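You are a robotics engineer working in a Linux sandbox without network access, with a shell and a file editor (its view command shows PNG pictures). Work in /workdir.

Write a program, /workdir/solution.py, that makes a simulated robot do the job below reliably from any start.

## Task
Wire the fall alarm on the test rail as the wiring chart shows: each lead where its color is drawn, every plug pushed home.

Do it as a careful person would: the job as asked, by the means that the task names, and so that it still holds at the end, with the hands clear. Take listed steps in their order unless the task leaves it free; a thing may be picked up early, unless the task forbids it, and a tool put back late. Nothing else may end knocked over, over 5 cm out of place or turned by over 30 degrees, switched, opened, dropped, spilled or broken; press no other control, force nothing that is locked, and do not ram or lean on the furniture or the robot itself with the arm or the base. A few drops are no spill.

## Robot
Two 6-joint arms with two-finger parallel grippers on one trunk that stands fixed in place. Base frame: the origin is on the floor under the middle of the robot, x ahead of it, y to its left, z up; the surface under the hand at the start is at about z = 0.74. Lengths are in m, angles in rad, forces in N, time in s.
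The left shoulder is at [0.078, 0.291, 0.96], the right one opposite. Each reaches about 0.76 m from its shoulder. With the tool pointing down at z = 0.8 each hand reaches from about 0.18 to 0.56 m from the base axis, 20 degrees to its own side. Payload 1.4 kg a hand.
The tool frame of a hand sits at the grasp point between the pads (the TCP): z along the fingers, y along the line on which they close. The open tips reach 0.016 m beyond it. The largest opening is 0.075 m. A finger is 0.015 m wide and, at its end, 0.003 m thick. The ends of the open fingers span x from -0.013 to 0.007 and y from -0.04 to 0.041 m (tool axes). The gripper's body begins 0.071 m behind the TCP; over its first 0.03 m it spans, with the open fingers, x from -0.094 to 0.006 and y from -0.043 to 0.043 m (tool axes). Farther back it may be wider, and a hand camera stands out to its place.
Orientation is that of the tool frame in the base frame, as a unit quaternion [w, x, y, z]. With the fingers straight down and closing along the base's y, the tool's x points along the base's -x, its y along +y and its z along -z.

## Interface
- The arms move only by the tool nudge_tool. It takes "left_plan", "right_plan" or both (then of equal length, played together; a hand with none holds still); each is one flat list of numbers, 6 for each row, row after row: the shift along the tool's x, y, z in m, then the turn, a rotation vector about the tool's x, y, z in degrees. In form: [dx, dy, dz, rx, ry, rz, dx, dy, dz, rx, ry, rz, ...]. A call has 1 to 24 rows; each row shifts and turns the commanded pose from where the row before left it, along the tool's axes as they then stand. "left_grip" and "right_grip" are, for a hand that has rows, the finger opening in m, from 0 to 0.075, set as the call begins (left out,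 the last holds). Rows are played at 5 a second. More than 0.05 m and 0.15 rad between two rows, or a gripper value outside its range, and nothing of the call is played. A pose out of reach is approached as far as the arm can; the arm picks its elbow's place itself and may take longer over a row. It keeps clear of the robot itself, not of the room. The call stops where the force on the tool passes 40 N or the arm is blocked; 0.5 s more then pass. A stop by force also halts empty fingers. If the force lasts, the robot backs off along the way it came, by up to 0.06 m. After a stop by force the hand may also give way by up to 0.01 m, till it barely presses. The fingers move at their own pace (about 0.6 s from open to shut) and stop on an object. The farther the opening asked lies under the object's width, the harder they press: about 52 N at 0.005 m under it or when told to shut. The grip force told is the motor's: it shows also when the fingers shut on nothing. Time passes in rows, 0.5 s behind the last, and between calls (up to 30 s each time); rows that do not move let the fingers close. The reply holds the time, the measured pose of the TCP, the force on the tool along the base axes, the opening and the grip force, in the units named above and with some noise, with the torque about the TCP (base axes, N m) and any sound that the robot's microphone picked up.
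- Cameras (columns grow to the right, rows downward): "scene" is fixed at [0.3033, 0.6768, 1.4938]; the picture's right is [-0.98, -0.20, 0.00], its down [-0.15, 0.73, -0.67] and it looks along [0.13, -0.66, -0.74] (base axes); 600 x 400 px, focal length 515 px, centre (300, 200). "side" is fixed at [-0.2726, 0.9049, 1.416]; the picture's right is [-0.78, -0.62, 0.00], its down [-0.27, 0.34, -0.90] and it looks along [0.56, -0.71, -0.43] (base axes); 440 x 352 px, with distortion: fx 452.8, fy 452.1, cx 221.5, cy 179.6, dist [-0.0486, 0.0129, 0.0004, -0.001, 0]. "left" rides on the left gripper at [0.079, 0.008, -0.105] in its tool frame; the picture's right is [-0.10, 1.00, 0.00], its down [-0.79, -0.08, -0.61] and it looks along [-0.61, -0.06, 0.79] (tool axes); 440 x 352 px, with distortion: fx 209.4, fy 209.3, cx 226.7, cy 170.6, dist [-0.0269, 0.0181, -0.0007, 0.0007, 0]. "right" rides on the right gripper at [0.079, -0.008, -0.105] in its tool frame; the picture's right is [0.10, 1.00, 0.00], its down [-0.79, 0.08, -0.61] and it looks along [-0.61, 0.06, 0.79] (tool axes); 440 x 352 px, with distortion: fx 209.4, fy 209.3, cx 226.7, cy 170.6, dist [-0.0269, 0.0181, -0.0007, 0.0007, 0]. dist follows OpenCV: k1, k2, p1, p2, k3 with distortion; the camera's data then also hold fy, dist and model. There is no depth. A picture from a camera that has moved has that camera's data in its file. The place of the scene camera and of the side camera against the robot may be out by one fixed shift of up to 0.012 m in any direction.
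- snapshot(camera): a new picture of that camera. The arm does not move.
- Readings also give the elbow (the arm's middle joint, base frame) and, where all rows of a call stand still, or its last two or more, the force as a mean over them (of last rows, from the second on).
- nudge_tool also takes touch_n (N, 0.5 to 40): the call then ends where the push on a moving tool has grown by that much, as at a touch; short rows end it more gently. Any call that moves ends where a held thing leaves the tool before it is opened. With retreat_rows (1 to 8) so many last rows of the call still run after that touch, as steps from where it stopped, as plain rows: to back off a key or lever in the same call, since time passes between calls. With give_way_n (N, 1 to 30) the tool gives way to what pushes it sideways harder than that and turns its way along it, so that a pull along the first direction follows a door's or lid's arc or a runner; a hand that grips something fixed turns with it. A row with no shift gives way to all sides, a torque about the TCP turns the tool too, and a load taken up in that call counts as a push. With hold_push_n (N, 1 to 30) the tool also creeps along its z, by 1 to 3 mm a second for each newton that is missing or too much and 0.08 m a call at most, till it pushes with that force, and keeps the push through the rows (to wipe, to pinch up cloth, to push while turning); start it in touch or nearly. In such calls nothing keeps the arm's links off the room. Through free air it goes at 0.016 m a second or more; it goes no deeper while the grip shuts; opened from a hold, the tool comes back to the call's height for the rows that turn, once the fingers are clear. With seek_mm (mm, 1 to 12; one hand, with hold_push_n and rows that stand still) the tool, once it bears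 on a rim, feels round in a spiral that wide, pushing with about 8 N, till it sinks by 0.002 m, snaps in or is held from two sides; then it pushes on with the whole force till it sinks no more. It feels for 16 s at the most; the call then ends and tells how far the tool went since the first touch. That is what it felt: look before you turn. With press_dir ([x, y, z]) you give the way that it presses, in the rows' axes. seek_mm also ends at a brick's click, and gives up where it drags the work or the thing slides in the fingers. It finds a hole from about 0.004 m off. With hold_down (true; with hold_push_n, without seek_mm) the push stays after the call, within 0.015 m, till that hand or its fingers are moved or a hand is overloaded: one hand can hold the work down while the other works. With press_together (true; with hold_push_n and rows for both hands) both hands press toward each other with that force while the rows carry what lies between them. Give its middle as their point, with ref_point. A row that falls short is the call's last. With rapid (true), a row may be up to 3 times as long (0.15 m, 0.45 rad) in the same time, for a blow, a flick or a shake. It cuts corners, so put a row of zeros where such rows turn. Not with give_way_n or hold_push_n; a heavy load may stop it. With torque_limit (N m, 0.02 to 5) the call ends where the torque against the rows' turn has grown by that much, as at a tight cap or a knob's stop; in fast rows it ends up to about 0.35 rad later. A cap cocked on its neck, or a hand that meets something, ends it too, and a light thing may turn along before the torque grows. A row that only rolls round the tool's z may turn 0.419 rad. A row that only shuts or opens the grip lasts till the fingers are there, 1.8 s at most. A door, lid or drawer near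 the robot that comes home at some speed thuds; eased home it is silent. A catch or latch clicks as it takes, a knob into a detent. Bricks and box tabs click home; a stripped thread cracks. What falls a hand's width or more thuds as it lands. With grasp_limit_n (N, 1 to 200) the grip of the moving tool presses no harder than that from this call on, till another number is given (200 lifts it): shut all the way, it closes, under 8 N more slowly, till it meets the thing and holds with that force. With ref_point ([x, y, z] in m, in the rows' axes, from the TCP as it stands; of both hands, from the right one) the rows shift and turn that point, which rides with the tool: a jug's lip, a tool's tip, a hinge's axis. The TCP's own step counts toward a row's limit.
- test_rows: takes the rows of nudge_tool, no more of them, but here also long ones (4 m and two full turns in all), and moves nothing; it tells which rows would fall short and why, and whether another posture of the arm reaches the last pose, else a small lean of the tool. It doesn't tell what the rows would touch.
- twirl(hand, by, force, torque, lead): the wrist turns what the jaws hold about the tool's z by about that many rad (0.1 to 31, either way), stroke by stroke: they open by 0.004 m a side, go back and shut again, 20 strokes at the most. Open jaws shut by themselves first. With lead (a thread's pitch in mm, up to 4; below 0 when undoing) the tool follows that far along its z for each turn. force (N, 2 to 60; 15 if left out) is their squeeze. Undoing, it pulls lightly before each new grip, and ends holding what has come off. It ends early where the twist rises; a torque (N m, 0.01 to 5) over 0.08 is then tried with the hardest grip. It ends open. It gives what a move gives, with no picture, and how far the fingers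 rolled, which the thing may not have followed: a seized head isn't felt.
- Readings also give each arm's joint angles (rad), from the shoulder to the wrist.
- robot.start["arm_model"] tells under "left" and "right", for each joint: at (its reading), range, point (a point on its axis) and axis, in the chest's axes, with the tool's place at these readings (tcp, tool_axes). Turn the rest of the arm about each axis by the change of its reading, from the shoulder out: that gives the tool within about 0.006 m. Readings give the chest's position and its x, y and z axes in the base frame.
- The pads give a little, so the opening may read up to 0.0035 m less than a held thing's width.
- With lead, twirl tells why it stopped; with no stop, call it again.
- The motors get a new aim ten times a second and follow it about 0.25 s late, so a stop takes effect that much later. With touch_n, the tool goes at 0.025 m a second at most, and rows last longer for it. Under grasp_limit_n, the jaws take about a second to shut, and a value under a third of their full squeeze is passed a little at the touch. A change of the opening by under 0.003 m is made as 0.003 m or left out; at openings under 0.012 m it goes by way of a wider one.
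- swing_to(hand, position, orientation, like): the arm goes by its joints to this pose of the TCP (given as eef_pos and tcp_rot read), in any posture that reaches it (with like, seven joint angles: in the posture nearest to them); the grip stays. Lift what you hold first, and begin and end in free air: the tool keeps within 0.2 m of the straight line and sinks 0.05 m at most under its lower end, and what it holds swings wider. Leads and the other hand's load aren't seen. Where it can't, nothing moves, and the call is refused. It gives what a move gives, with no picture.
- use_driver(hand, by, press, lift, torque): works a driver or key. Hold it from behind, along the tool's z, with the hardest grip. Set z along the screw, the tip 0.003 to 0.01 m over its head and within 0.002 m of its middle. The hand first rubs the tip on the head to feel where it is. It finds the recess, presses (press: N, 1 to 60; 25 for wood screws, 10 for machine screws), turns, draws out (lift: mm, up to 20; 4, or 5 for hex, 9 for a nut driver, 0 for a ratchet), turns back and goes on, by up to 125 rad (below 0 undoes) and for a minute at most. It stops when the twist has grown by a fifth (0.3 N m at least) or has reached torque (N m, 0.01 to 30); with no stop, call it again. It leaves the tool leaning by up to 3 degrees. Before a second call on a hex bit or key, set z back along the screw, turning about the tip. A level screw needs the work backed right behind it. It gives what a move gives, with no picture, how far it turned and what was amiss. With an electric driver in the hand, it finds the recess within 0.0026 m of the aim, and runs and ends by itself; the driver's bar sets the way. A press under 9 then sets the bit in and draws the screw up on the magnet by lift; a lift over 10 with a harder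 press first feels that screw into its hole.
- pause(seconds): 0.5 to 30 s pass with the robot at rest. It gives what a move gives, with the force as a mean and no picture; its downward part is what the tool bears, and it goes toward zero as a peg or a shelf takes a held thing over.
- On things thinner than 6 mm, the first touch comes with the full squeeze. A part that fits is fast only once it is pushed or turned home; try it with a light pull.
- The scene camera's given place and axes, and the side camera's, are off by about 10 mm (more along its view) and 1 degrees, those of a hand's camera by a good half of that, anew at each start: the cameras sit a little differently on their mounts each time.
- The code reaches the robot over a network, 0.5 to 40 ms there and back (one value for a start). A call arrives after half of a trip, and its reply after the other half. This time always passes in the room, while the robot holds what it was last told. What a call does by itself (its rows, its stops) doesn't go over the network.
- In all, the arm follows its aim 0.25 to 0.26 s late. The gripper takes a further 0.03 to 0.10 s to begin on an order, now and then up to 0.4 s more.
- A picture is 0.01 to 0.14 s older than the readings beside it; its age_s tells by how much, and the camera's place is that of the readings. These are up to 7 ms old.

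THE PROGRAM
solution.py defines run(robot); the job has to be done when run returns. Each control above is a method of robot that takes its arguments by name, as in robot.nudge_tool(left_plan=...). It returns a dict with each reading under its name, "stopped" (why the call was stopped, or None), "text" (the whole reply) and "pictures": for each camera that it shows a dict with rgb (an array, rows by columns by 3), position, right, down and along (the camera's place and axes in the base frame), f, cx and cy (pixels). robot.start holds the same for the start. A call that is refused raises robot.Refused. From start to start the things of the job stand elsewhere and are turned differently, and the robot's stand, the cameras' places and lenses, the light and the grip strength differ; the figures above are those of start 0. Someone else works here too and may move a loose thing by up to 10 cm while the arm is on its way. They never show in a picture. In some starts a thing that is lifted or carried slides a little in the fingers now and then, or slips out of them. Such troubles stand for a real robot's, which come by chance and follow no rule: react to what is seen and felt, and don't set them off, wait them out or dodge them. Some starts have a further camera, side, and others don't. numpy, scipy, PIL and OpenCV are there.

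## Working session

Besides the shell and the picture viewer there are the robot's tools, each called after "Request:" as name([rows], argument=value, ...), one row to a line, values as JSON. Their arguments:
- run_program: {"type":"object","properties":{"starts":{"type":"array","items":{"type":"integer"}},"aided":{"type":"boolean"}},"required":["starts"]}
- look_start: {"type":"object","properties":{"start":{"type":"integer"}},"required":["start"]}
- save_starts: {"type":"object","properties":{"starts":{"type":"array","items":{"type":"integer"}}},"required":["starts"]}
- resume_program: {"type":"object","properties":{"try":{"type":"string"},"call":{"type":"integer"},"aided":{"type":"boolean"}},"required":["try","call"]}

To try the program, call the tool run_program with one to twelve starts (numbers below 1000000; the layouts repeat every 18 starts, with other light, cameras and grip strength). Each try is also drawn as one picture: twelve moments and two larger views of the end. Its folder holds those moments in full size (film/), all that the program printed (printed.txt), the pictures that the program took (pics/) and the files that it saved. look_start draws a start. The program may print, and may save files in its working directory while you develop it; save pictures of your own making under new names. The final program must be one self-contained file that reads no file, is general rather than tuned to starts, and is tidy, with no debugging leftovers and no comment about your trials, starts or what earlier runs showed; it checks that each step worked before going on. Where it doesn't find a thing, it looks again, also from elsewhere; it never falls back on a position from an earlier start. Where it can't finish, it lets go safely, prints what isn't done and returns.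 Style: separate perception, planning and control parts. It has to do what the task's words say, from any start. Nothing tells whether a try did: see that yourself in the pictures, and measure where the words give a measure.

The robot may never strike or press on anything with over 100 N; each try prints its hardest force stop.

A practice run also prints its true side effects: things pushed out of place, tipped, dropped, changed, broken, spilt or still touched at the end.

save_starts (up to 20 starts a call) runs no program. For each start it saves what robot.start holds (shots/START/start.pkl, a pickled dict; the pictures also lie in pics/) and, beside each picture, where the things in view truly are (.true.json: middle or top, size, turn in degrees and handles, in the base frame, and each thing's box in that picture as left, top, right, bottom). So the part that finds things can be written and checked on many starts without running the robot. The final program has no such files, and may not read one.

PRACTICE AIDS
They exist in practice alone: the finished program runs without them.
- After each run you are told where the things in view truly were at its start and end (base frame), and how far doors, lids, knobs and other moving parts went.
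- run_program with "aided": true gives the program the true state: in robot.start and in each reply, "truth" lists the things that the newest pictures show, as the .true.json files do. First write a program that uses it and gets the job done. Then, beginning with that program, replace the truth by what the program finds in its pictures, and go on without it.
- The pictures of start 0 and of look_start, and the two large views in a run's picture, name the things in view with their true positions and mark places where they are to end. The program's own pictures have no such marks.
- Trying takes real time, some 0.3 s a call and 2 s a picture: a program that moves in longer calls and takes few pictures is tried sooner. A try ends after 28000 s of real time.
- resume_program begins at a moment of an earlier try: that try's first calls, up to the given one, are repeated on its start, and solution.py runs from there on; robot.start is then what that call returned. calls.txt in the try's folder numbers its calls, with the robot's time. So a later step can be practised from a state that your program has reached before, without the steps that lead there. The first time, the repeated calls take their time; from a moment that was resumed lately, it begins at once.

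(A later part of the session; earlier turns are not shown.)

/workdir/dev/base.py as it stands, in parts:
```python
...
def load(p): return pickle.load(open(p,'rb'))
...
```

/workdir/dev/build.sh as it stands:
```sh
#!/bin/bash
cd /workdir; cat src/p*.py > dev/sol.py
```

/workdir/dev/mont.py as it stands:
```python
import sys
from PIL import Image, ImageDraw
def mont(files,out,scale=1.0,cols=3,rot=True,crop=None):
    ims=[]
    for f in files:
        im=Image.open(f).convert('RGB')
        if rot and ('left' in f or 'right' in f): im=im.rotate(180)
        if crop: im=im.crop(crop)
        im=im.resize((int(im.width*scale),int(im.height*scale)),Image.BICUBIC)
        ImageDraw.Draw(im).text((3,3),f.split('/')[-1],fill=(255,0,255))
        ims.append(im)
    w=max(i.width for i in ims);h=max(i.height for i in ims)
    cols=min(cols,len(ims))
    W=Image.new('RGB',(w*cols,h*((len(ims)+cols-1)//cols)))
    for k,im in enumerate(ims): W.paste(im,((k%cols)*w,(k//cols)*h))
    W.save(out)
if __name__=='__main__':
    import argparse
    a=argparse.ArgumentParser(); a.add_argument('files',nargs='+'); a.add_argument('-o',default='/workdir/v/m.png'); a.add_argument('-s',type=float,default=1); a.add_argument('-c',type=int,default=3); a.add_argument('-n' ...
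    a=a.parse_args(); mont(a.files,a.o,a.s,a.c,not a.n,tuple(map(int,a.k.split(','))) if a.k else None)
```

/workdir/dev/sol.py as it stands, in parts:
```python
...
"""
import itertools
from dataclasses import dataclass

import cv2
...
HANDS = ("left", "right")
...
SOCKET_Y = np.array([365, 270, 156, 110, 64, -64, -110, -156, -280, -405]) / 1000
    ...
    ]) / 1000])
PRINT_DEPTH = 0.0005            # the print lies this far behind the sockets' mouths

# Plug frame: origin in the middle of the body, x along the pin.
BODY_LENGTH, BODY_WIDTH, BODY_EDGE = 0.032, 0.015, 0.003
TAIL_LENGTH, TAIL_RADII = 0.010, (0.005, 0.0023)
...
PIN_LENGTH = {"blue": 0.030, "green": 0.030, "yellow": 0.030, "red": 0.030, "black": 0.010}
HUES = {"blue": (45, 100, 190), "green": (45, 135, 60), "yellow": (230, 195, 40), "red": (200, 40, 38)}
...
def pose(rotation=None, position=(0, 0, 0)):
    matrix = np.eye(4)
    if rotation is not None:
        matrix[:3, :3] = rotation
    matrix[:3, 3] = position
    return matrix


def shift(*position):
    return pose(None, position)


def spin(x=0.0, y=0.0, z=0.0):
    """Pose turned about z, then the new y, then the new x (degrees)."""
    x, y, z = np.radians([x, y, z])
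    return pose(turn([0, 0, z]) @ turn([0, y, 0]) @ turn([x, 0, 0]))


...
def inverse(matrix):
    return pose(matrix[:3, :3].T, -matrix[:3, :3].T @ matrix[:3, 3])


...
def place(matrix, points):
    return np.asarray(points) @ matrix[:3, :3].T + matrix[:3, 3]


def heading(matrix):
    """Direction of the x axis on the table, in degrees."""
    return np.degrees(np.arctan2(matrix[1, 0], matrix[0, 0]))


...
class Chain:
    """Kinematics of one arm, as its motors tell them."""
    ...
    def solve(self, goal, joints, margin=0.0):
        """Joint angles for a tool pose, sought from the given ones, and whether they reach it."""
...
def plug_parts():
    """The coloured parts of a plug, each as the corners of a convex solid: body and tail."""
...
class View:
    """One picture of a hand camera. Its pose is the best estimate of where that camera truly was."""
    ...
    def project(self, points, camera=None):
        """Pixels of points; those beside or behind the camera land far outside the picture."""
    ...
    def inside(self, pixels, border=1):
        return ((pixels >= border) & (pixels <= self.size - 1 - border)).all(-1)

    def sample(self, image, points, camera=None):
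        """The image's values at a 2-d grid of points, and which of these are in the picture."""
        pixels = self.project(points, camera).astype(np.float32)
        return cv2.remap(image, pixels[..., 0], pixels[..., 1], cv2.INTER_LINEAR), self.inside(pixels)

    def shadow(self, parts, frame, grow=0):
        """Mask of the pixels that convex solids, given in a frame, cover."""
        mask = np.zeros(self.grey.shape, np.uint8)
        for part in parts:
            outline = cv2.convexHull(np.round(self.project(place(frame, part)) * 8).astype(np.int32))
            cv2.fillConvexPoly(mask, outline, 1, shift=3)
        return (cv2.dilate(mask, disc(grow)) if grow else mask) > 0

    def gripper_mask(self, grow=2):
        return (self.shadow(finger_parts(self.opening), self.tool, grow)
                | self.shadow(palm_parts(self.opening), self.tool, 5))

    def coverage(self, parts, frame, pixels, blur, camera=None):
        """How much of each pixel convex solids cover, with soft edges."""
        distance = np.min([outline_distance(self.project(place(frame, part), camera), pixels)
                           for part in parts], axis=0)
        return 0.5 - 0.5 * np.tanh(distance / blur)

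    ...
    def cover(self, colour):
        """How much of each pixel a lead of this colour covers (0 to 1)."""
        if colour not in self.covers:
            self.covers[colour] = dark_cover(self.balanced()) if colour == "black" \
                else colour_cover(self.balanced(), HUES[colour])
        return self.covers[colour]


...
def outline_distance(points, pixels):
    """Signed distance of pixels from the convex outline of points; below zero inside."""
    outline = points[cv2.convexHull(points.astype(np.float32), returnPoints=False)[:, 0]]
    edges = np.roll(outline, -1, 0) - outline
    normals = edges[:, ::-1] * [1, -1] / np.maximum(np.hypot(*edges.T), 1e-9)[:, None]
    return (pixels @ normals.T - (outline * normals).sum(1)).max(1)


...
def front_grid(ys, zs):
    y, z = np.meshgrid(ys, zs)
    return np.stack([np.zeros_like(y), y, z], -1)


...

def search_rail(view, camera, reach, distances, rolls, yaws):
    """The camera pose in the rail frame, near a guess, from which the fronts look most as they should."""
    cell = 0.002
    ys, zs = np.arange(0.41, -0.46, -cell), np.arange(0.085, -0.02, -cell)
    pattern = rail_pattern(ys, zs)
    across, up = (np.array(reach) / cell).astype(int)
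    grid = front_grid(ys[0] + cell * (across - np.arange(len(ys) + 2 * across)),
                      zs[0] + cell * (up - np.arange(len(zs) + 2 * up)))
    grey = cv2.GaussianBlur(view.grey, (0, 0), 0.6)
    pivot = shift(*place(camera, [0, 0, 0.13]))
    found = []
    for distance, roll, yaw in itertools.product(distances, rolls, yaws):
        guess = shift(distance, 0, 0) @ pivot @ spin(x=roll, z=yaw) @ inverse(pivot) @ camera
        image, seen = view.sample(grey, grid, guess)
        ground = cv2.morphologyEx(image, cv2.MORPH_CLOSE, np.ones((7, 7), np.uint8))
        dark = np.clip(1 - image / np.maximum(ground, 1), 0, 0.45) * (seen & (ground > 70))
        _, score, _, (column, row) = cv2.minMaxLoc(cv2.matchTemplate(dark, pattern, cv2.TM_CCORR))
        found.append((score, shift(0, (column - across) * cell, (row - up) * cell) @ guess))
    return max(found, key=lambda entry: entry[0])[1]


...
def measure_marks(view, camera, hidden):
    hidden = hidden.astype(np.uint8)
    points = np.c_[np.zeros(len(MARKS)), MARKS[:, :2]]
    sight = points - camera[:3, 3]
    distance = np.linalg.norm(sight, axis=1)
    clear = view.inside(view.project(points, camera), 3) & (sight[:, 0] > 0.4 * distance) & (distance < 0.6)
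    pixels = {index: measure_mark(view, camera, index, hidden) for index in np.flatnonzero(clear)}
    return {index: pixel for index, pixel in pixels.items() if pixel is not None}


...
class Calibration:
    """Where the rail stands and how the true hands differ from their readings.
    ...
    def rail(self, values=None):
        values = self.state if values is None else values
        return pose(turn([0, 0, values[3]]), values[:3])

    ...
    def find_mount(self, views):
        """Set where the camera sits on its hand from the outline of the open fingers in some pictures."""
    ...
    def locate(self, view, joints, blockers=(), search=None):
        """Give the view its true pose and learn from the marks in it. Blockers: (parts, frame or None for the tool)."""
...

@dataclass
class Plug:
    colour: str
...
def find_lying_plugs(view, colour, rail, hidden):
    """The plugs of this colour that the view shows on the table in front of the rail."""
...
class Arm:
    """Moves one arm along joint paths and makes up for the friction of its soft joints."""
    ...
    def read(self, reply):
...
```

View /workdir/v/m.png

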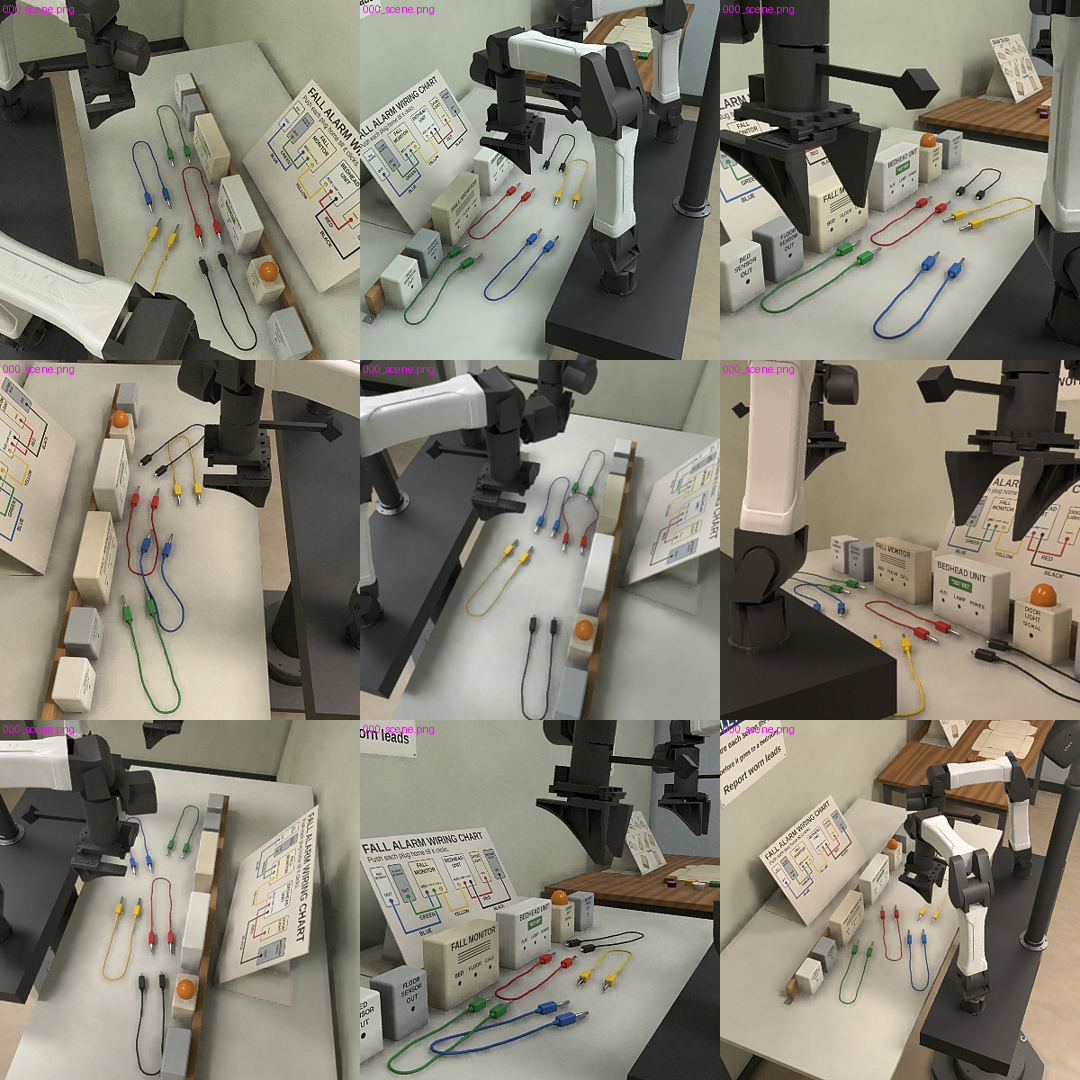

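```bash
cd /workdir; python3 dev/mont.py runs/008_start{0,4,6,8}/pics/029_left.png runs/008_start{1,7}/pics/059_right.png -s 1.6 -c 3 -k 60,40,400,260 -o v/m.png; cat runs/008_start*/printed.txt | grep '^\['; python3 - <<'E'
import pickle,numpy as np
L=pickle.load(open('/workdir/runs/008_start0/log.pkl','rb'))
m=L[0][2]['arm_model']['left']; print(np.degrees(m['range']).round(), np.degrees(m['at']).round())
m=L[0][2]['arm_model']['right']; print(np.degrees(m['range']).round().tolist())
E
```

```text
[ 0.54  0.02  0.78 -0.  ]
[ 0.54 -0.01  0.78  0.04]
[ 0.49  0.02  0.78 -0.01]
[ 0.54 -0.03  0.78 -0.02]
[ 0.52  0.02  0.78 -0.01]
[0.48 0.08 0.78 0.02]
[ 0.47 -0.07  0.78 -0.  ]
[ 0.48 -0.08  0.78 -0.  ]
[ 0.54 -0.    0.78 -0.06]
[[-148.  173.]
 [ -88.  118.]
 [   0.    0.]
 [   2.  175.]
 [ -88.   88.]
 [   2.  178.]
 [-118.  118.]] [28. 10.  0. 85. 85. 90. 27.]
[[-148.0, 173.0], [-88.0, 118.0], [0.0, 0.0], [2.0, 175.0], [-88.0, 88.0], [2.0, 178.0], [-118.0, 118.0]]Traceback (most recent call last):
  File "/workdir/dev/mont.py", line 20, in <module>
    a=a.parse_args(); mont(a.files,a.o,a.s,a.c,not a.n,tuple(map(int,a.k.split(','))) if a.k else None)
                      ~~~~^^^^^^^^^^^^^^^^^^^^^^^^^^^^^^^^^^^^^^^^^^^^^^^^^^^^^^^^^^^^^^^^^^^^^^^^^^^^^
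  File "/workdir/dev/mont.py", line 6, in mont
    im=Image.open(f).convert('RGB')
       ~~~~~~~~~~^^^
    fp = builtins.open(filename, "rb")
FileNotFoundError: [Errno 2] No such file or directory: 'runs/008_start6/pics/029_left.png'
```

View /workdir/v/m.png

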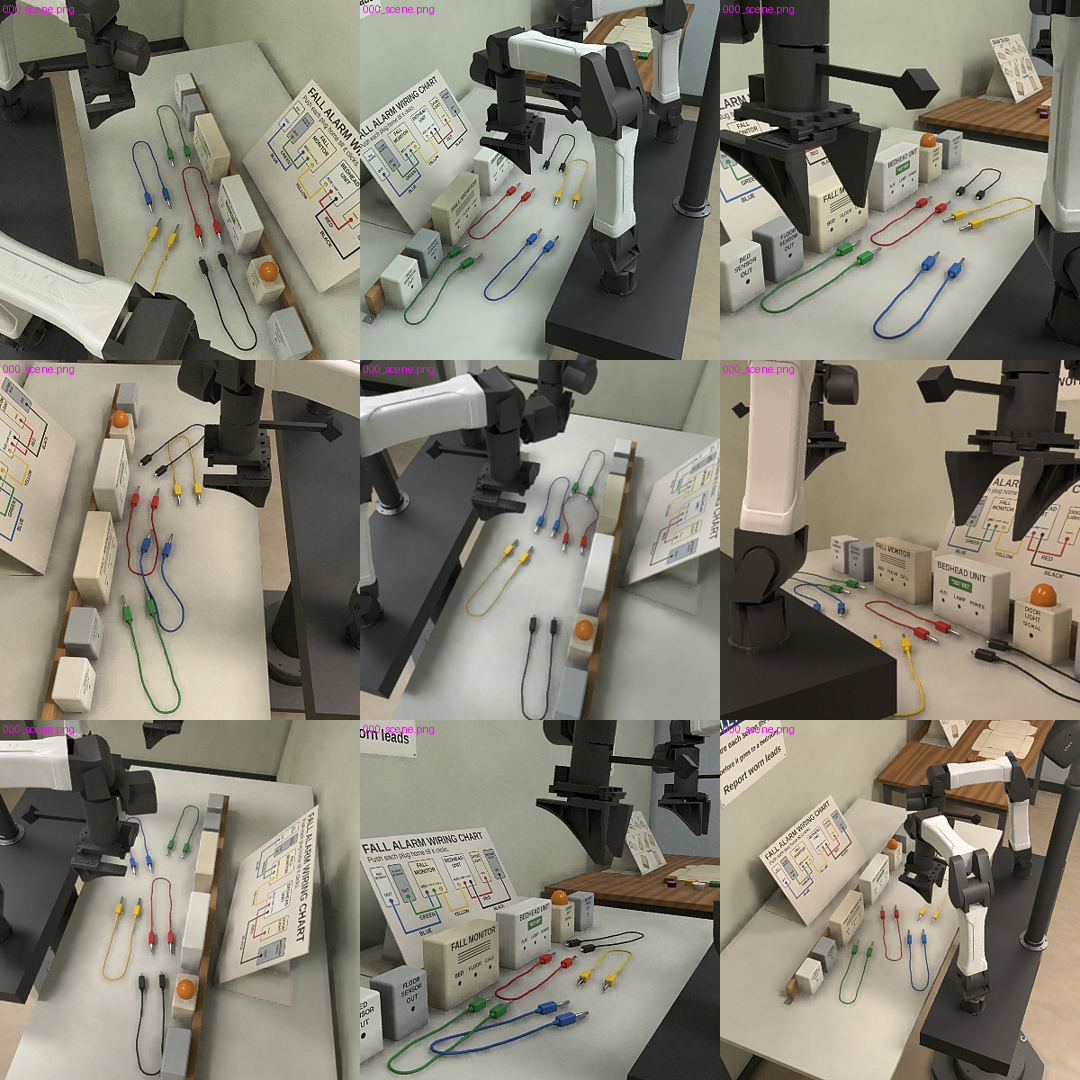

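```bash
cd /workdir; F=""; for s in 0 4 6 8; do F="$F $(ls runs/008_start$s/pics/*_left.png | tail -1)"; done; for s in 1 7; do F="$F $(ls runs/008_start$s/pics/*_right.png | tail -1)"; done; python3 dev/mont.py $F -s 1.5 -c 3 -k 50,30,390,230 -o v/m.png
```

```text
(no output)
```

View /workdir/v/m.png

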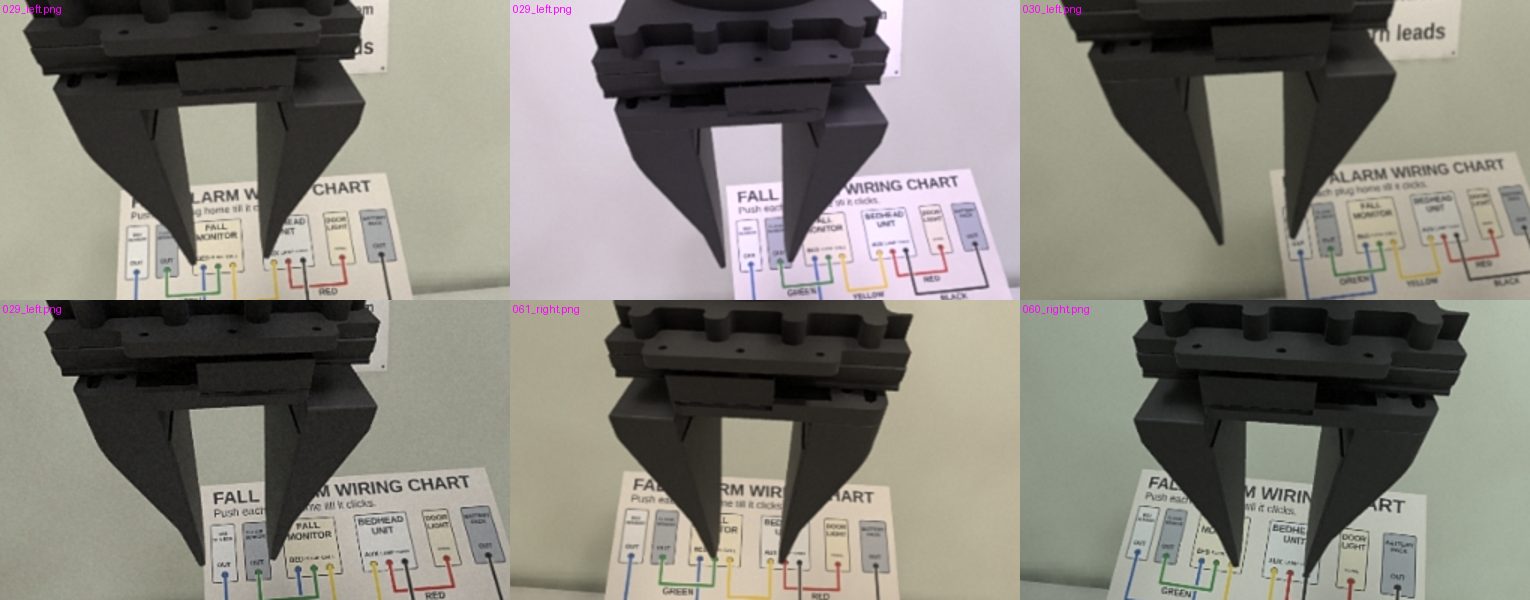

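```bash
cd /workdir; cat > src/p3_chart.py <<'E'


# ---- the chart -----------------------------------------------------------------------

def read_chart(view, rail):
    """The colours that the chart draws at the ten sockets, from left to right, or None.

    Below the drawn units a level line crosses one stroke for each socket, at known spacings.
    """
    cell, colours = 0.001, list(PIN_LENGTH)
    grid = front_grid(np.arange(0.5, -0.5, -cell), np.arange(0.25, -0.05, -2 * cell)) + rail[:3, 3] + [0.24, 0, 0]
    image, seen = view.sample(view.rgb, grid)
    seen &= view.sample(view.gripper_mask(3).astype(np.uint8), grid)[0] == 0
    image = cv2.GaussianBlur(image, (0, 0), sigmaX=1.0, sigmaY=1.5)
    paper = cv2.morphologyEx(image, cv2.MORPH_CLOSE, np.ones((1, 17), np.uint8))
    ink = cv2.blur(1 - image / np.maximum(paper, 1), (5, 1))
    strength = np.linalg.norm(ink, axis=2)
    inks = np.array([1 - np.minimum(np.divide(HUES.get(colour, (0, 0, 0)), 225), 1) for colour in colours])
    label = (ink @ (inks / np.linalg.norm(inks, axis=1, keepdims=True)).T).argmax(2)
    stroke = seen & (strength > 0.15) & (strength >= cv2.dilate(strength, np.ones((1, 15), np.uint8)))
    label = cv2.dilate(np.where(stroke, label + 1, 0).astype(np.uint8), np.ones((1, 9), np.uint8))
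    tally = np.r_[0, 11 ** np.arange(len(colours))][label]
    votes = Counter()
    for span in range(260, 460, 2):
        columns = np.round(CHART_SPACING * span).astype(int)
        total = sum(tally[:, column:tally.shape[1] - span + column] for column in columns)
        for row, first in np.argwhere(total == 2 * (11 ** np.arange(len(colours))).sum()):
            votes[tuple(colours[index - 1] for index in label[row, first + columns])] += 1
    if not votes:
        return None
    order, count = votes.most_common(1)[0]
    return order if count >= 20 and count > 0.8 * sum(votes.values()) else None
E
python3 - <<'E'
import re
s=open('/workdir/src/p1_geometry.py').read()
s=s.replace("import itertools\n","import itertools\nfrom collections import Counter\n")
s=s.replace("PRINT_DEPTH = 0.0005            # the print lies this far behind the sockets' mouths\n","PRINT_DEPTH = 0.0005            # the print lies this far behind the sockets' mouths\n# Where the chart draws the sockets, as shares of the way from the first to the last.\nCHART_SPACING = np.array([0, 0.134, 0.286, 0.348, 0.411, 0.571, 0.634, 0.692, 0.848, 1])\n")
open('/workdir/src/p1_geometry.py','w').write(s)
E
mv src/p4_control.py src/p6_control.py; ./dev/build.sh
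cat > dev/replay8.py <<'E'
"""rebuild calibration + views of the survey logs runs/008_*"""
import sys,time; sys.path.insert(0,'/workdir/dev')
from sol import *
import pickle
class Fake:
    def __init__(s,st): s.start=st
def load(n):
    L=pickle.load(open(f'/workdir/runs/008_start{n}/log.pkl','rb')); st=L[0][2]
    cal=Calibration(st,{h:Chain(st,h) for h in HANDS}); arms={h:Arm(Fake(st),h,cal) for h in HANDS}
    V={h:[] for h in HANDS}
    for name,kw,r in L[1:]:
        if name=='nudge_tool':
            for h in HANDS: arms[h].read(r)
        if name=='snapshot':
            h=kw['camera']; V[h].append((View(h,r['pictures'][h],arms[h].width),arms[h].joints))
    for h in HANDS:
        cal.find_mount([v for v,q in V[h][:5]])
        for n,k in enumerate((0,1,4,2,3)):
            v,q=V[h][k]
            s=dict(reach=(0.14,0.04),distances=np.arange(-0.06,0.061,0.01),rolls=(-4,-2,0,2,4),yaws=(-8,-4,0,4,8)) if n==0 else dict(reach=(0.02,0.02),distances=(-0.01,0,0.01),rolls=(-1.5,0,1.5),yaws=(0,)) if n<3 else None
            cal.locate(v,q,search=s)
        for v,q in V[h][5:]: cal.locate(v,q)
    return cal,V,st
if __name__=='__main__':
    pickle.dump([load(n) for n in range(9)],open('/tmp/v8.pkl','wb'))
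E
time python3 dev/replay8.py
cat > /tmp/t.py <<'E'
import sys,time; sys.path.insert(0,'/workdir/dev')
import sol; from sol import *
import pickle
D=pickle.load(open('/tmp/v8.pkl','rb'))
class C(Counter):
    def __init__(s): super().__init__(); C.last=s
sol.Counter=C
ims=[]
for cal,V,st in D:
    for h in HANDS:
        v=V[h][-1][0]; t=time.time(); o=read_chart(v,cal.rail())
        print(h,o and ''.join(c[2] for c in o),[(''.join(c[2] for c in k),n) for k,n in C.last.most_common(3)],'%.1f'%(time.time()-t))
        grid = front_grid(np.arange(0.35, -0.35, -.001), np.arange(0.16, 0.0, -.001)) + cal.rail()[:3, 3] + [0.24, 0, 0]
        ims.append(v.sample(v.rgb,grid)[0])
cv2.imwrite('/workdir/v/m.png',np.vstack([np.hstack(ims[i:i+2]) for i in range(0,10,2)])[...,::-1])
E
python3 /tmp/t.py
```

```text
left None [] 0.1
right None [] 0.1
left ueuelldada [('ueuelldada', 150)] 0.1
right ueuelldada [('ueuelldada', 104)] 0.1
left None [] 0.1
right None [('ueuelldada', 5)] 0.1
left ueuelldada [('ueuelldada', 191)] 0.1
right ueuelldada [('ueuelldada', 55)] 0.1
left ueuelldada [('ueuelldada', 84)] 0.1
right ueuelldada [('ueuelldada', 57)] 0.1
left None [] 0.1
right None [] 0.1
left ueuelldada [('ueuelldada', 228)] 0.1
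right ueuelldada [('ueuelldada', 22)] 0.1
left None [] 0.1
right None [] 0.1
left None [] 0.1
right None [] 0.1
real	0m58.507s
user	0m50.905s
sys	0m7.651s
[ WARN:0@1.837] global loadsave.cpp:1063 imwrite_ Unsupported depth image for selected encoder is fallbacked to CV_8U.
```

View /workdir/v/m.png

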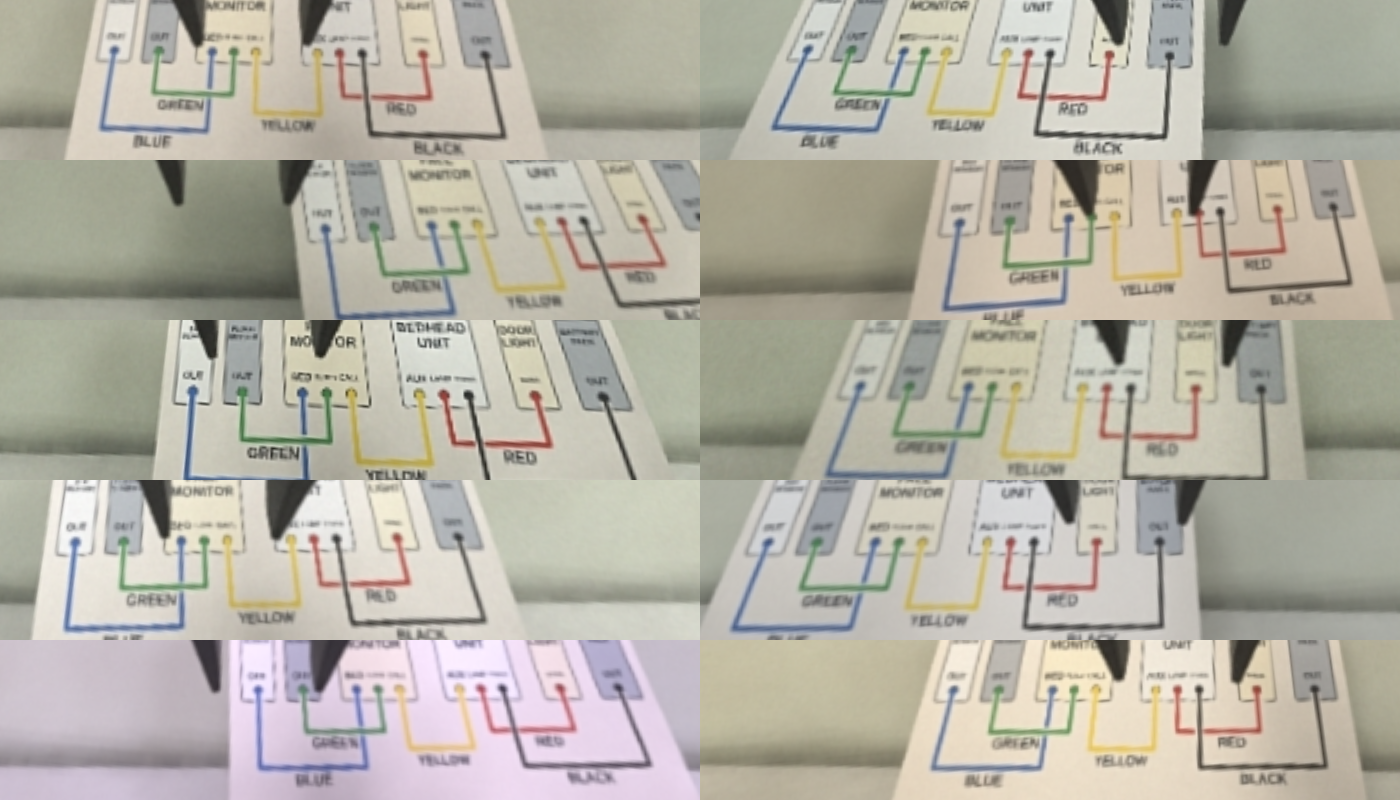

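```bash
cd /workdir; python3 - <<'E'
s=open('/workdir/src/p3_chart.py').read()
old=s[s.index("    tally = np.r_"):s.index("    if not votes:")]
new='''    weights = np.r_[0, 11 ** np.arange(len(colours))].astype(np.int32)
    tally, votes = weights[label], Counter()
    for span, swivel in itertools.product(range(280, 460, 3), np.arange(-3, 4)):
        columns = np.round(CHART_SPACING * (1 + 0.03 * swivel * (1 - CHART_SPACING)) * span).astype(int)
        rows = np.round(6 - 3.5 * swivel * (CHART_SPACING - 0.5)).astype(int)
        total = sum(tally[row:row - 13, column:column - span - 1] for row, column in zip(rows, columns))
        for top, first in np.argwhere(total == 2 * weights.sum()):
            votes[tuple(colours[index - 1] for index in label[top + rows, first + columns])] += 1
'''
s=s.replace(old,new)
open('/workdir/src/p3_chart.py','w').write(s)
s=open('/workdir/src/p1_geometry.py').read()
s=s.replace("[0, 0.134, 0.286, 0.348, 0.411, 0.571, 0.634, 0.692, 0.848, 1]","[0, 0.128, 0.277, 0.337, 0.398, 0.560, 0.620, 0.680, 0.842, 1]")
open('/workdir/src/p1_geometry.py','w').write(s)
E
./dev/build.sh; python3 /tmp/t.py 2>/dev/null; sed -i 's/6 - 3.5 \* swivel/6 + 3.5 * swivel/' dev/sol.py;  python3 /tmp/t.py 2>/dev/null
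```

```text
left ueuelldada [('ueuelldada', 716)] 0.2
right ueuelldada [('ueuelldada', 556)] 0.2
left ueuelldada [('ueuelldada', 484)] 0.2
right ueuelldada [('ueuelldada', 250)] 0.2
left ueuelldada [('ueuelldada', 571)] 0.2
right ueuelldada [('ueuelldada', 1479)] 0.2
left ueuelldada [('ueuelldada', 1599)] 0.2
right ueuelldada [('ueuelldada', 1211)] 0.2
left ueuelldada [('ueuelldada', 1252)] 0.2
right ueuelldada [('ueuelldada', 443)] 0.2
left ueuelldada [('ueuelldada', 47)] 0.2
right ueuelldada [('ueuelldada', 67)] 0.2
left ueuelldada [('ueuelldada', 956)] 0.2
right ueuelldada [('ueuelldada', 113)] 0.2
left ueuelldada [('ueuelldada', 124)] 0.2
right ueuelldada [('ueuelldada', 207)] 0.2
left ueuelldada [('ueuelldada', 555)] 0.2
right ueuelldada [('ueuelldada', 157)] 0.2
left ueuelldada [('ueuelldada', 494)] 0.2
right ueuelldada [('ueuelldada', 436)] 0.2
left ueuelldada [('ueuelldada', 313)] 0.2
right ueuelldada [('ueuelldada', 74)] 0.2
left ueuelldada [('ueuelldada', 245)] 0.2
right ueuelldada [('ueuelldada', 916)] 0.2
left ueuelldada [('ueuelldada', 940)] 0.2
right ueuelldada [('ueuelldada', 782)] 0.2
left ueuelldada [('ueuelldada', 816)] 0.2
right ueuelldada [('ueuelldada', 287)] 0.2
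left ueuelldada [('ueuelldada', 117), ('ueuelaldad', 3)] 0.2
right None [] 0.2
left ueuelldada [('ueuelldada', 497)] 0.2
right ueuelldada [('ueuelldada', 47)] 0.2
left None [('ueuelldada', 1)] 0.2
right ueuelldada [('ueuelldada', 296)] 0.2
left ueuelldada [('ueuelldada', 357)] 0.2
right ueuelldada [('ueuelldada', 58)] 0.2
```

```bash
cd /workdir; sed -i 's/np.arange(-3, 4)):/np.arange(-4, 5)):/; s/rows = np.round(6 - 3.5/rows = np.round(8 - 3.5/; s/row:row - 13/row:row - 17/' src/p3_chart.py
cat >> src/p3_chart.py <<'E'


# ---- what is known of the bench ------------------------------------------------------

class Bench:
    """Which plugs lie where on the table, and which sit in their sockets."""

    def __init__(self, calibration):
        self.calibration = calibration
        self.lying = []
        self.seated = {}        # socket: colour

    def socket(self, index):
        """Pose of a socket's mouth."""
        return self.calibration.rail() @ shift(0, SOCKET_Y[index], 0)

    def home(self, index):
        """Pose of a plug that is pushed home."""
        return self.socket(index) @ shift(-BODY_LENGTH / 2, 0, 0)

    def blockers(self):
        return [(plug_parts(), self.home(index)) for index in self.seated]

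    def loose(self, colour):
        """How many plugs of this colour are not in a socket."""
        return 2 - list(self.seated.values()).count(colour)

    def hidden(self, view):
        mask = view.gripper_mask(2)
        for parts, frame in self.blockers():
            if place(inverse(view.pose), frame[:3, 3])[2] > 0.03:
                mask |= view.shadow(parts, frame, 3)
        return mask

    def note(self, view, colours=PIN_LENGTH):
        """Take in the plugs that a view shows on the table, and forget those that are gone."""
        hidden = self.hidden(view)
        for colour in filter(self.loose, colours):
            found = [plug for plug in find_lying_plugs(view, colour, self.calibration.rail(), hidden)
                     if plug.range < 0.45]
            known = [plug for plug in self.lying if plug.colour == colour and not is_gone(view, plug, hidden)]
            kept = []
            for plug in sorted(found, key=doubt) + known:
                if all(distance(plug.pose, other.pose) > 0.015 for other in kept):
                    kept.append(plug)
            self.lying = [plug for plug in self.lying if plug.colour != colour] + kept[:self.loose(colour) + 1]

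    def nearest(self, plug, reach):
        """The known plug that this one has most likely become, or None."""
        same = [other for other in self.lying if other.colour == plug.colour and distance(other.pose, plug.pose) < reach]
        return min(same, key=lambda other: distance(other.pose, plug.pose), default=None)

    def forget(self, plug):
        self.lying = [other for other in self.lying
                      if other.colour != plug.colour or distance(other.pose, plug.pose) > 0.015]


def doubt(plug):
    return plug.misfit + 0.3 * plug.range


def is_gone(view, plug, hidden):
    """Whether the view shows the place of a plug, but not the plug."""
    local = place(inverse(view.pose), plug.pose[:3, 3])
    if local[2] < 0.05 or np.linalg.norm(local) > 0.45 or not view.inside(view.project(plug.pose[:3, 3]), 10):
        return False
    outline = view.shadow(plug_parts()[:1], plug.pose)
    return hidden[outline].mean() < 0.3 and view.cover(plug.colour)[outline & ~hidden].mean() < 0.3
E
python3 - <<'E'
s=open('/workdir/src/p1_geometry.py').read()
s=s.replace('''def heading(matrix):''','''def distance(first, second):
    return np.linalg.norm(first[:3, 3] - second[:3, 3])


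def heading(matrix):''')
open('/workdir/src/p1_geometry.py','w').write(s)
s=open('/workdir/src/p2_perception.py').read()
s=s.replace('''        distance = np.min([outline_distance(self.project(place(frame, part), camera), pixels)
                           for part in parts], axis=0)
        return 0.5 - 0.5 * np.tanh(distance / blur)''','''        outside = np.min([outline_distance(self.project(place(frame, part), camera), pixels)
                          for part in parts], axis=0)
        return 0.5 - 0.5 * np.tanh(outside / blur)''')
s=s.replace('''    for distance, roll, yaw in itertools.product(distances, rolls, yaws):
        guess = shift(distance, 0, 0)''','''    for depth, roll, yaw in itertools.product(depths, rolls, yaws):
        guess = shift(depth, 0, 0)''').replace("def search_rail(view, camera, reach, distances, rolls, yaws):","def search_rail(view, camera, reach, depths, rolls, yaws):")
s=s.replace('''    distance = np.linalg.norm(sight, axis=1)
    clear = view.inside(view.project(points, camera), 3) & (sight[:, 0] > 0.4 * distance) & (distance < 0.6)''','''    ranges = np.linalg.norm(sight, axis=1)
    clear = view.inside(view.project(points, camera), 3) & (sight[:, 0] > 0.4 * ranges) & (ranges < 0.6)''')
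s=s.replace("@dataclass\nclass Plug:","@dataclass(eq=False)\nclass Plug:")
open('/workdir/src/p2_perception.py','w').write(s)
E
sed -i 's/distances=/depths=/g' dev/replay8.py; ./dev/build.sh
cat > /tmp/t.py <<'E'
import sys,time; sys.path.insert(0,'/workdir/dev')
from sol import *
import pickle,json
np.set_printoptions(suppress=True,linewidth=220,precision=2)
def hp(x,y,z,yaw,tilt,lean=0): return shift(x,y,z)@spin(z=yaw)@spin(x=lean)@spin(y=-tilt)@pose(np.diag([-1.,1,-1]))
D=pickle.load(open('/tmp/v8.pkl','rb'))
cal=D[0][0]; ch=cal.chains['left']
for X in (0.47,0.54):
  for y in (0.45,0.3,0.15,0.05,0,-0.05,-0.1,-0.15):
    o=''
    for dx in (-0.113,-0.023):
        q,ok=ch.solve(hp(X+dx,y,0.791,0,40),ch.zero); o+=f' {ok} {np.degrees(q).round()}'
    print(X,y,o)
for n,(cal,V,st) in enumerate(D):
    b=Bench(cal); t=time.time()
    for h in HANDS:
        for v,q in V[h][:5]: b.note(v)
    T=[t for t in st['truth']['things'] if t['name'].endswith('plug')] if isinstance(st.get('truth'),dict) else [t for t in st['truth'] if t['name'].endswith('plug')]
    o=''
    for p in b.lying:
        r=inverse(cal.rail())@p.pose
        o+=' %s(%d,%d,%d m%.2f)'%(p.colour[:3],r[0,3]*1e3,r[1,3]*1e3,heading(r),p.misfit)
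    print(n,len(b.lying),o)
E
python3 /tmp/t.py
```

```text
0.47 0.45  True [-34.  14. 145. -14.  69. -27.] True [-26.  27. 126. -10.  74. -20.]
0.47 0.3  True [ -0.   7. 157. -24.  90.  -0.] True [ -0.  21. 136. -17.  90.  -0.]
0.47 0.15  True [ 34.  14. 145. -14. 111.  27.] True [ 26.  27. 126. -10. 106.  20.]
0.47 0.05  True [ 48.  25. 127.  -1. 119.  41.] True [ 39.  35. 110.   1. 114.  31.]
0.47 0  True [ 53.  31. 116.   6. 121.  46.] True [ 44.  41.  99.   9. 116.  36.]
0.47 -0.05  True [ 57.  38. 103.  15. 123.  50.] True [ 48.  48.  86.  17. 119.  41.]
0.47 -0.1  True [ 61.  47.  87.  24. 124.  54.] True [ 52.  56.  69.  27. 120.  44.]
0.47 -0.15  True [ 64.  57.  68.  35. 125.  57.] True [ 55.  69.  43.  42. 122.  48.]
0.54 0.45  True [-27.  24. 131. -11.  73. -21.] True [-21.  37. 109.  -3.  76. -17.]
0.54 0.3  True [ -0.  18. 141. -19.  90.  -0.] True [ -0.  32. 117. -10.  90.  -0.]
0.54 0.15  True [ 27.  24. 131. -11. 107.  21.] True [ 21.  37. 109.  -3. 104.  17.]
0.54 0.05  True [ 40.  33. 115.   0. 115.  33.] True [ 33.  45.  93.   7. 111.  27.]
0.54 0  True [ 46.  38. 104.   8. 117.  38.] True [ 38.  51.  81.  15. 113.  31.]
0.54 -0.05  True [ 50.  45.  90.  16. 119.  42.] True [ 42.  58.  66.  24. 116.  35.]
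0.54 -0.1  True [ 54.  54.  74.  26. 121.  46.] True [ 46.  70.  43.  37. 118.  39.]
0.54 -0.15  True [ 57.  66.  51.  39. 123.  50.] False [ 50.  72.  39.  39. 119.  42.]
0 11  blu(-233,84,-50 m0.03) blu(-194,115,-51 m0.04) gre(-87,151,-85 m0.05) gre(-37,156,-85 m0.05) yel(-186,-56,80 m0.04) yel(-235,-50,79 m0.09) red(-38,-28,-110 m0.02) red(-84,-9,-109 m0.04) bla(-74,-139,89 m0.03) bla(-23,-140,88 m0.09) bla(-332,-87,94 m0.12)
1 12  blu(-176,27,-87 m0.05) blu(-126,28,-87 m0.08) gre(-79,160,-92 m0.03) gre(-29,157,-92 m0.03) gre(-87,141,-95 m0.02) yel(-186,-78,53 m0.02) yel(-145,-108,52 m0.03) yel(-206,-90,50 m0.03) red(-75,-102,-93 m0.04) red(-24,-104,-92 m0.05) bla(-91,-197,92 m0.02) bla(-41,-195,92 m0.03)
2 10  blu(-221,112,-100 m0.03) blu(-172,101,-101 m0.06) gre(-58,235,-112 m0.05) gre(-13,206,-115 m0.04) yel(-227,-103,96 m0.04) yel(-178,-96,96 m0.03) red(-43,-66,-100 m0.06) red(-93,-57,-100 m0.06) bla(-141,-232,95 m0.02) bla(-91,-228,95 m0.02)
3 11  blu(-237,117,-86 m0.05) blu(-187,119,-87 m0.05) gre(-80,165,-98 m0.04) gre(-30,160,-96 m0.03) yel(-149,-94,69 m0.03) yel(-196,-77,69 m0.03) red(-100,-106,-92 m0.05) red(-50,-108,-93 m0.05) bla(-146,-228,93 m0.03) bla(-96,-224,93 m0.02) bla(-331,-219,91 m0.15)
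4 11  blu(-113,47,-101 m0.06) blu(-64,36,-101 m0.07) gre(-90,195,-68 m0.04) gre(-44,211,-68 m0.04) yel(-176,-137,99 m0.02) yel(-126,-130,100 m0.02) red(-74,-89,-95 m0.06) red(-24,-94,-94 m0.06) bla(-38,-234,54 m0.03) bla(-81,-197,50 m0.03) bla(-332,-247,89 m0.15)
5 11  blu(-113,56,-94 m0.05) blu(-163,59,-93 m0.06) gre(-94,215,-97 m0.04) gre(-44,209,-97 m0.04) yel(-219,-67,75 m0.03) yel(-171,-80,75 m0.03) red(-76,16,-86 m0.05) red(-26,20,-85 m0.13) red(-32,6,-88 m0.04) bla(-94,-258,98 m0.02) bla(-45,-251,98 m0.03)
6 11  blu(-140,92,-120 m0.06) blu(-183,117,-120 m0.06) gre(-86,212,-77 m0.04) gre(-37,223,-77 m0.03) yel(-185,-108,60 m0.01) yel(-142,-133,59 m0.03) red(-89,-107,-90 m0.04) red(-39,-107,-89 m0.05) bla(-62,-240,108 m0.02) bla(-15,-224,109 m0.04) bla(-303,-48,80 m0.08)
7 11  blu(-198,124,-68 m0.04) blu(-152,142,-68 m0.04) gre(-97,221,-96 m0.04) gre(-48,216,-96 m0.04) yel(-145,-45,92 m0.02) yel(-195,-48,92 m0.03) red(-87,-122,-78 m0.03) red(-38,-112,-78 m0.04) bla(-86,-246,104 m0.03) bla(-38,-234,104 m0.03) bla(-92,637,-86 m0.04)
8 13  blu(-186,132,-117 m0.08) blu(-141,109,-117 m0.08) blu(-133,128,-114 m0.03) gre(-76,161,-90 m0.04) gre(-34,160,-92 m0.04) gre(-71,181,-87 m0.04) yel(-194,-67,96 m0.03) yel(-145,-62,96 m0.04) red(-76,-106,-90 m0.05) red(-26,-106,-89 m0.06) bla(-77,-221,65 m0.03) bla(-32,-242,65 m0.03) bla(-338,-239,-68 m0.17)
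```

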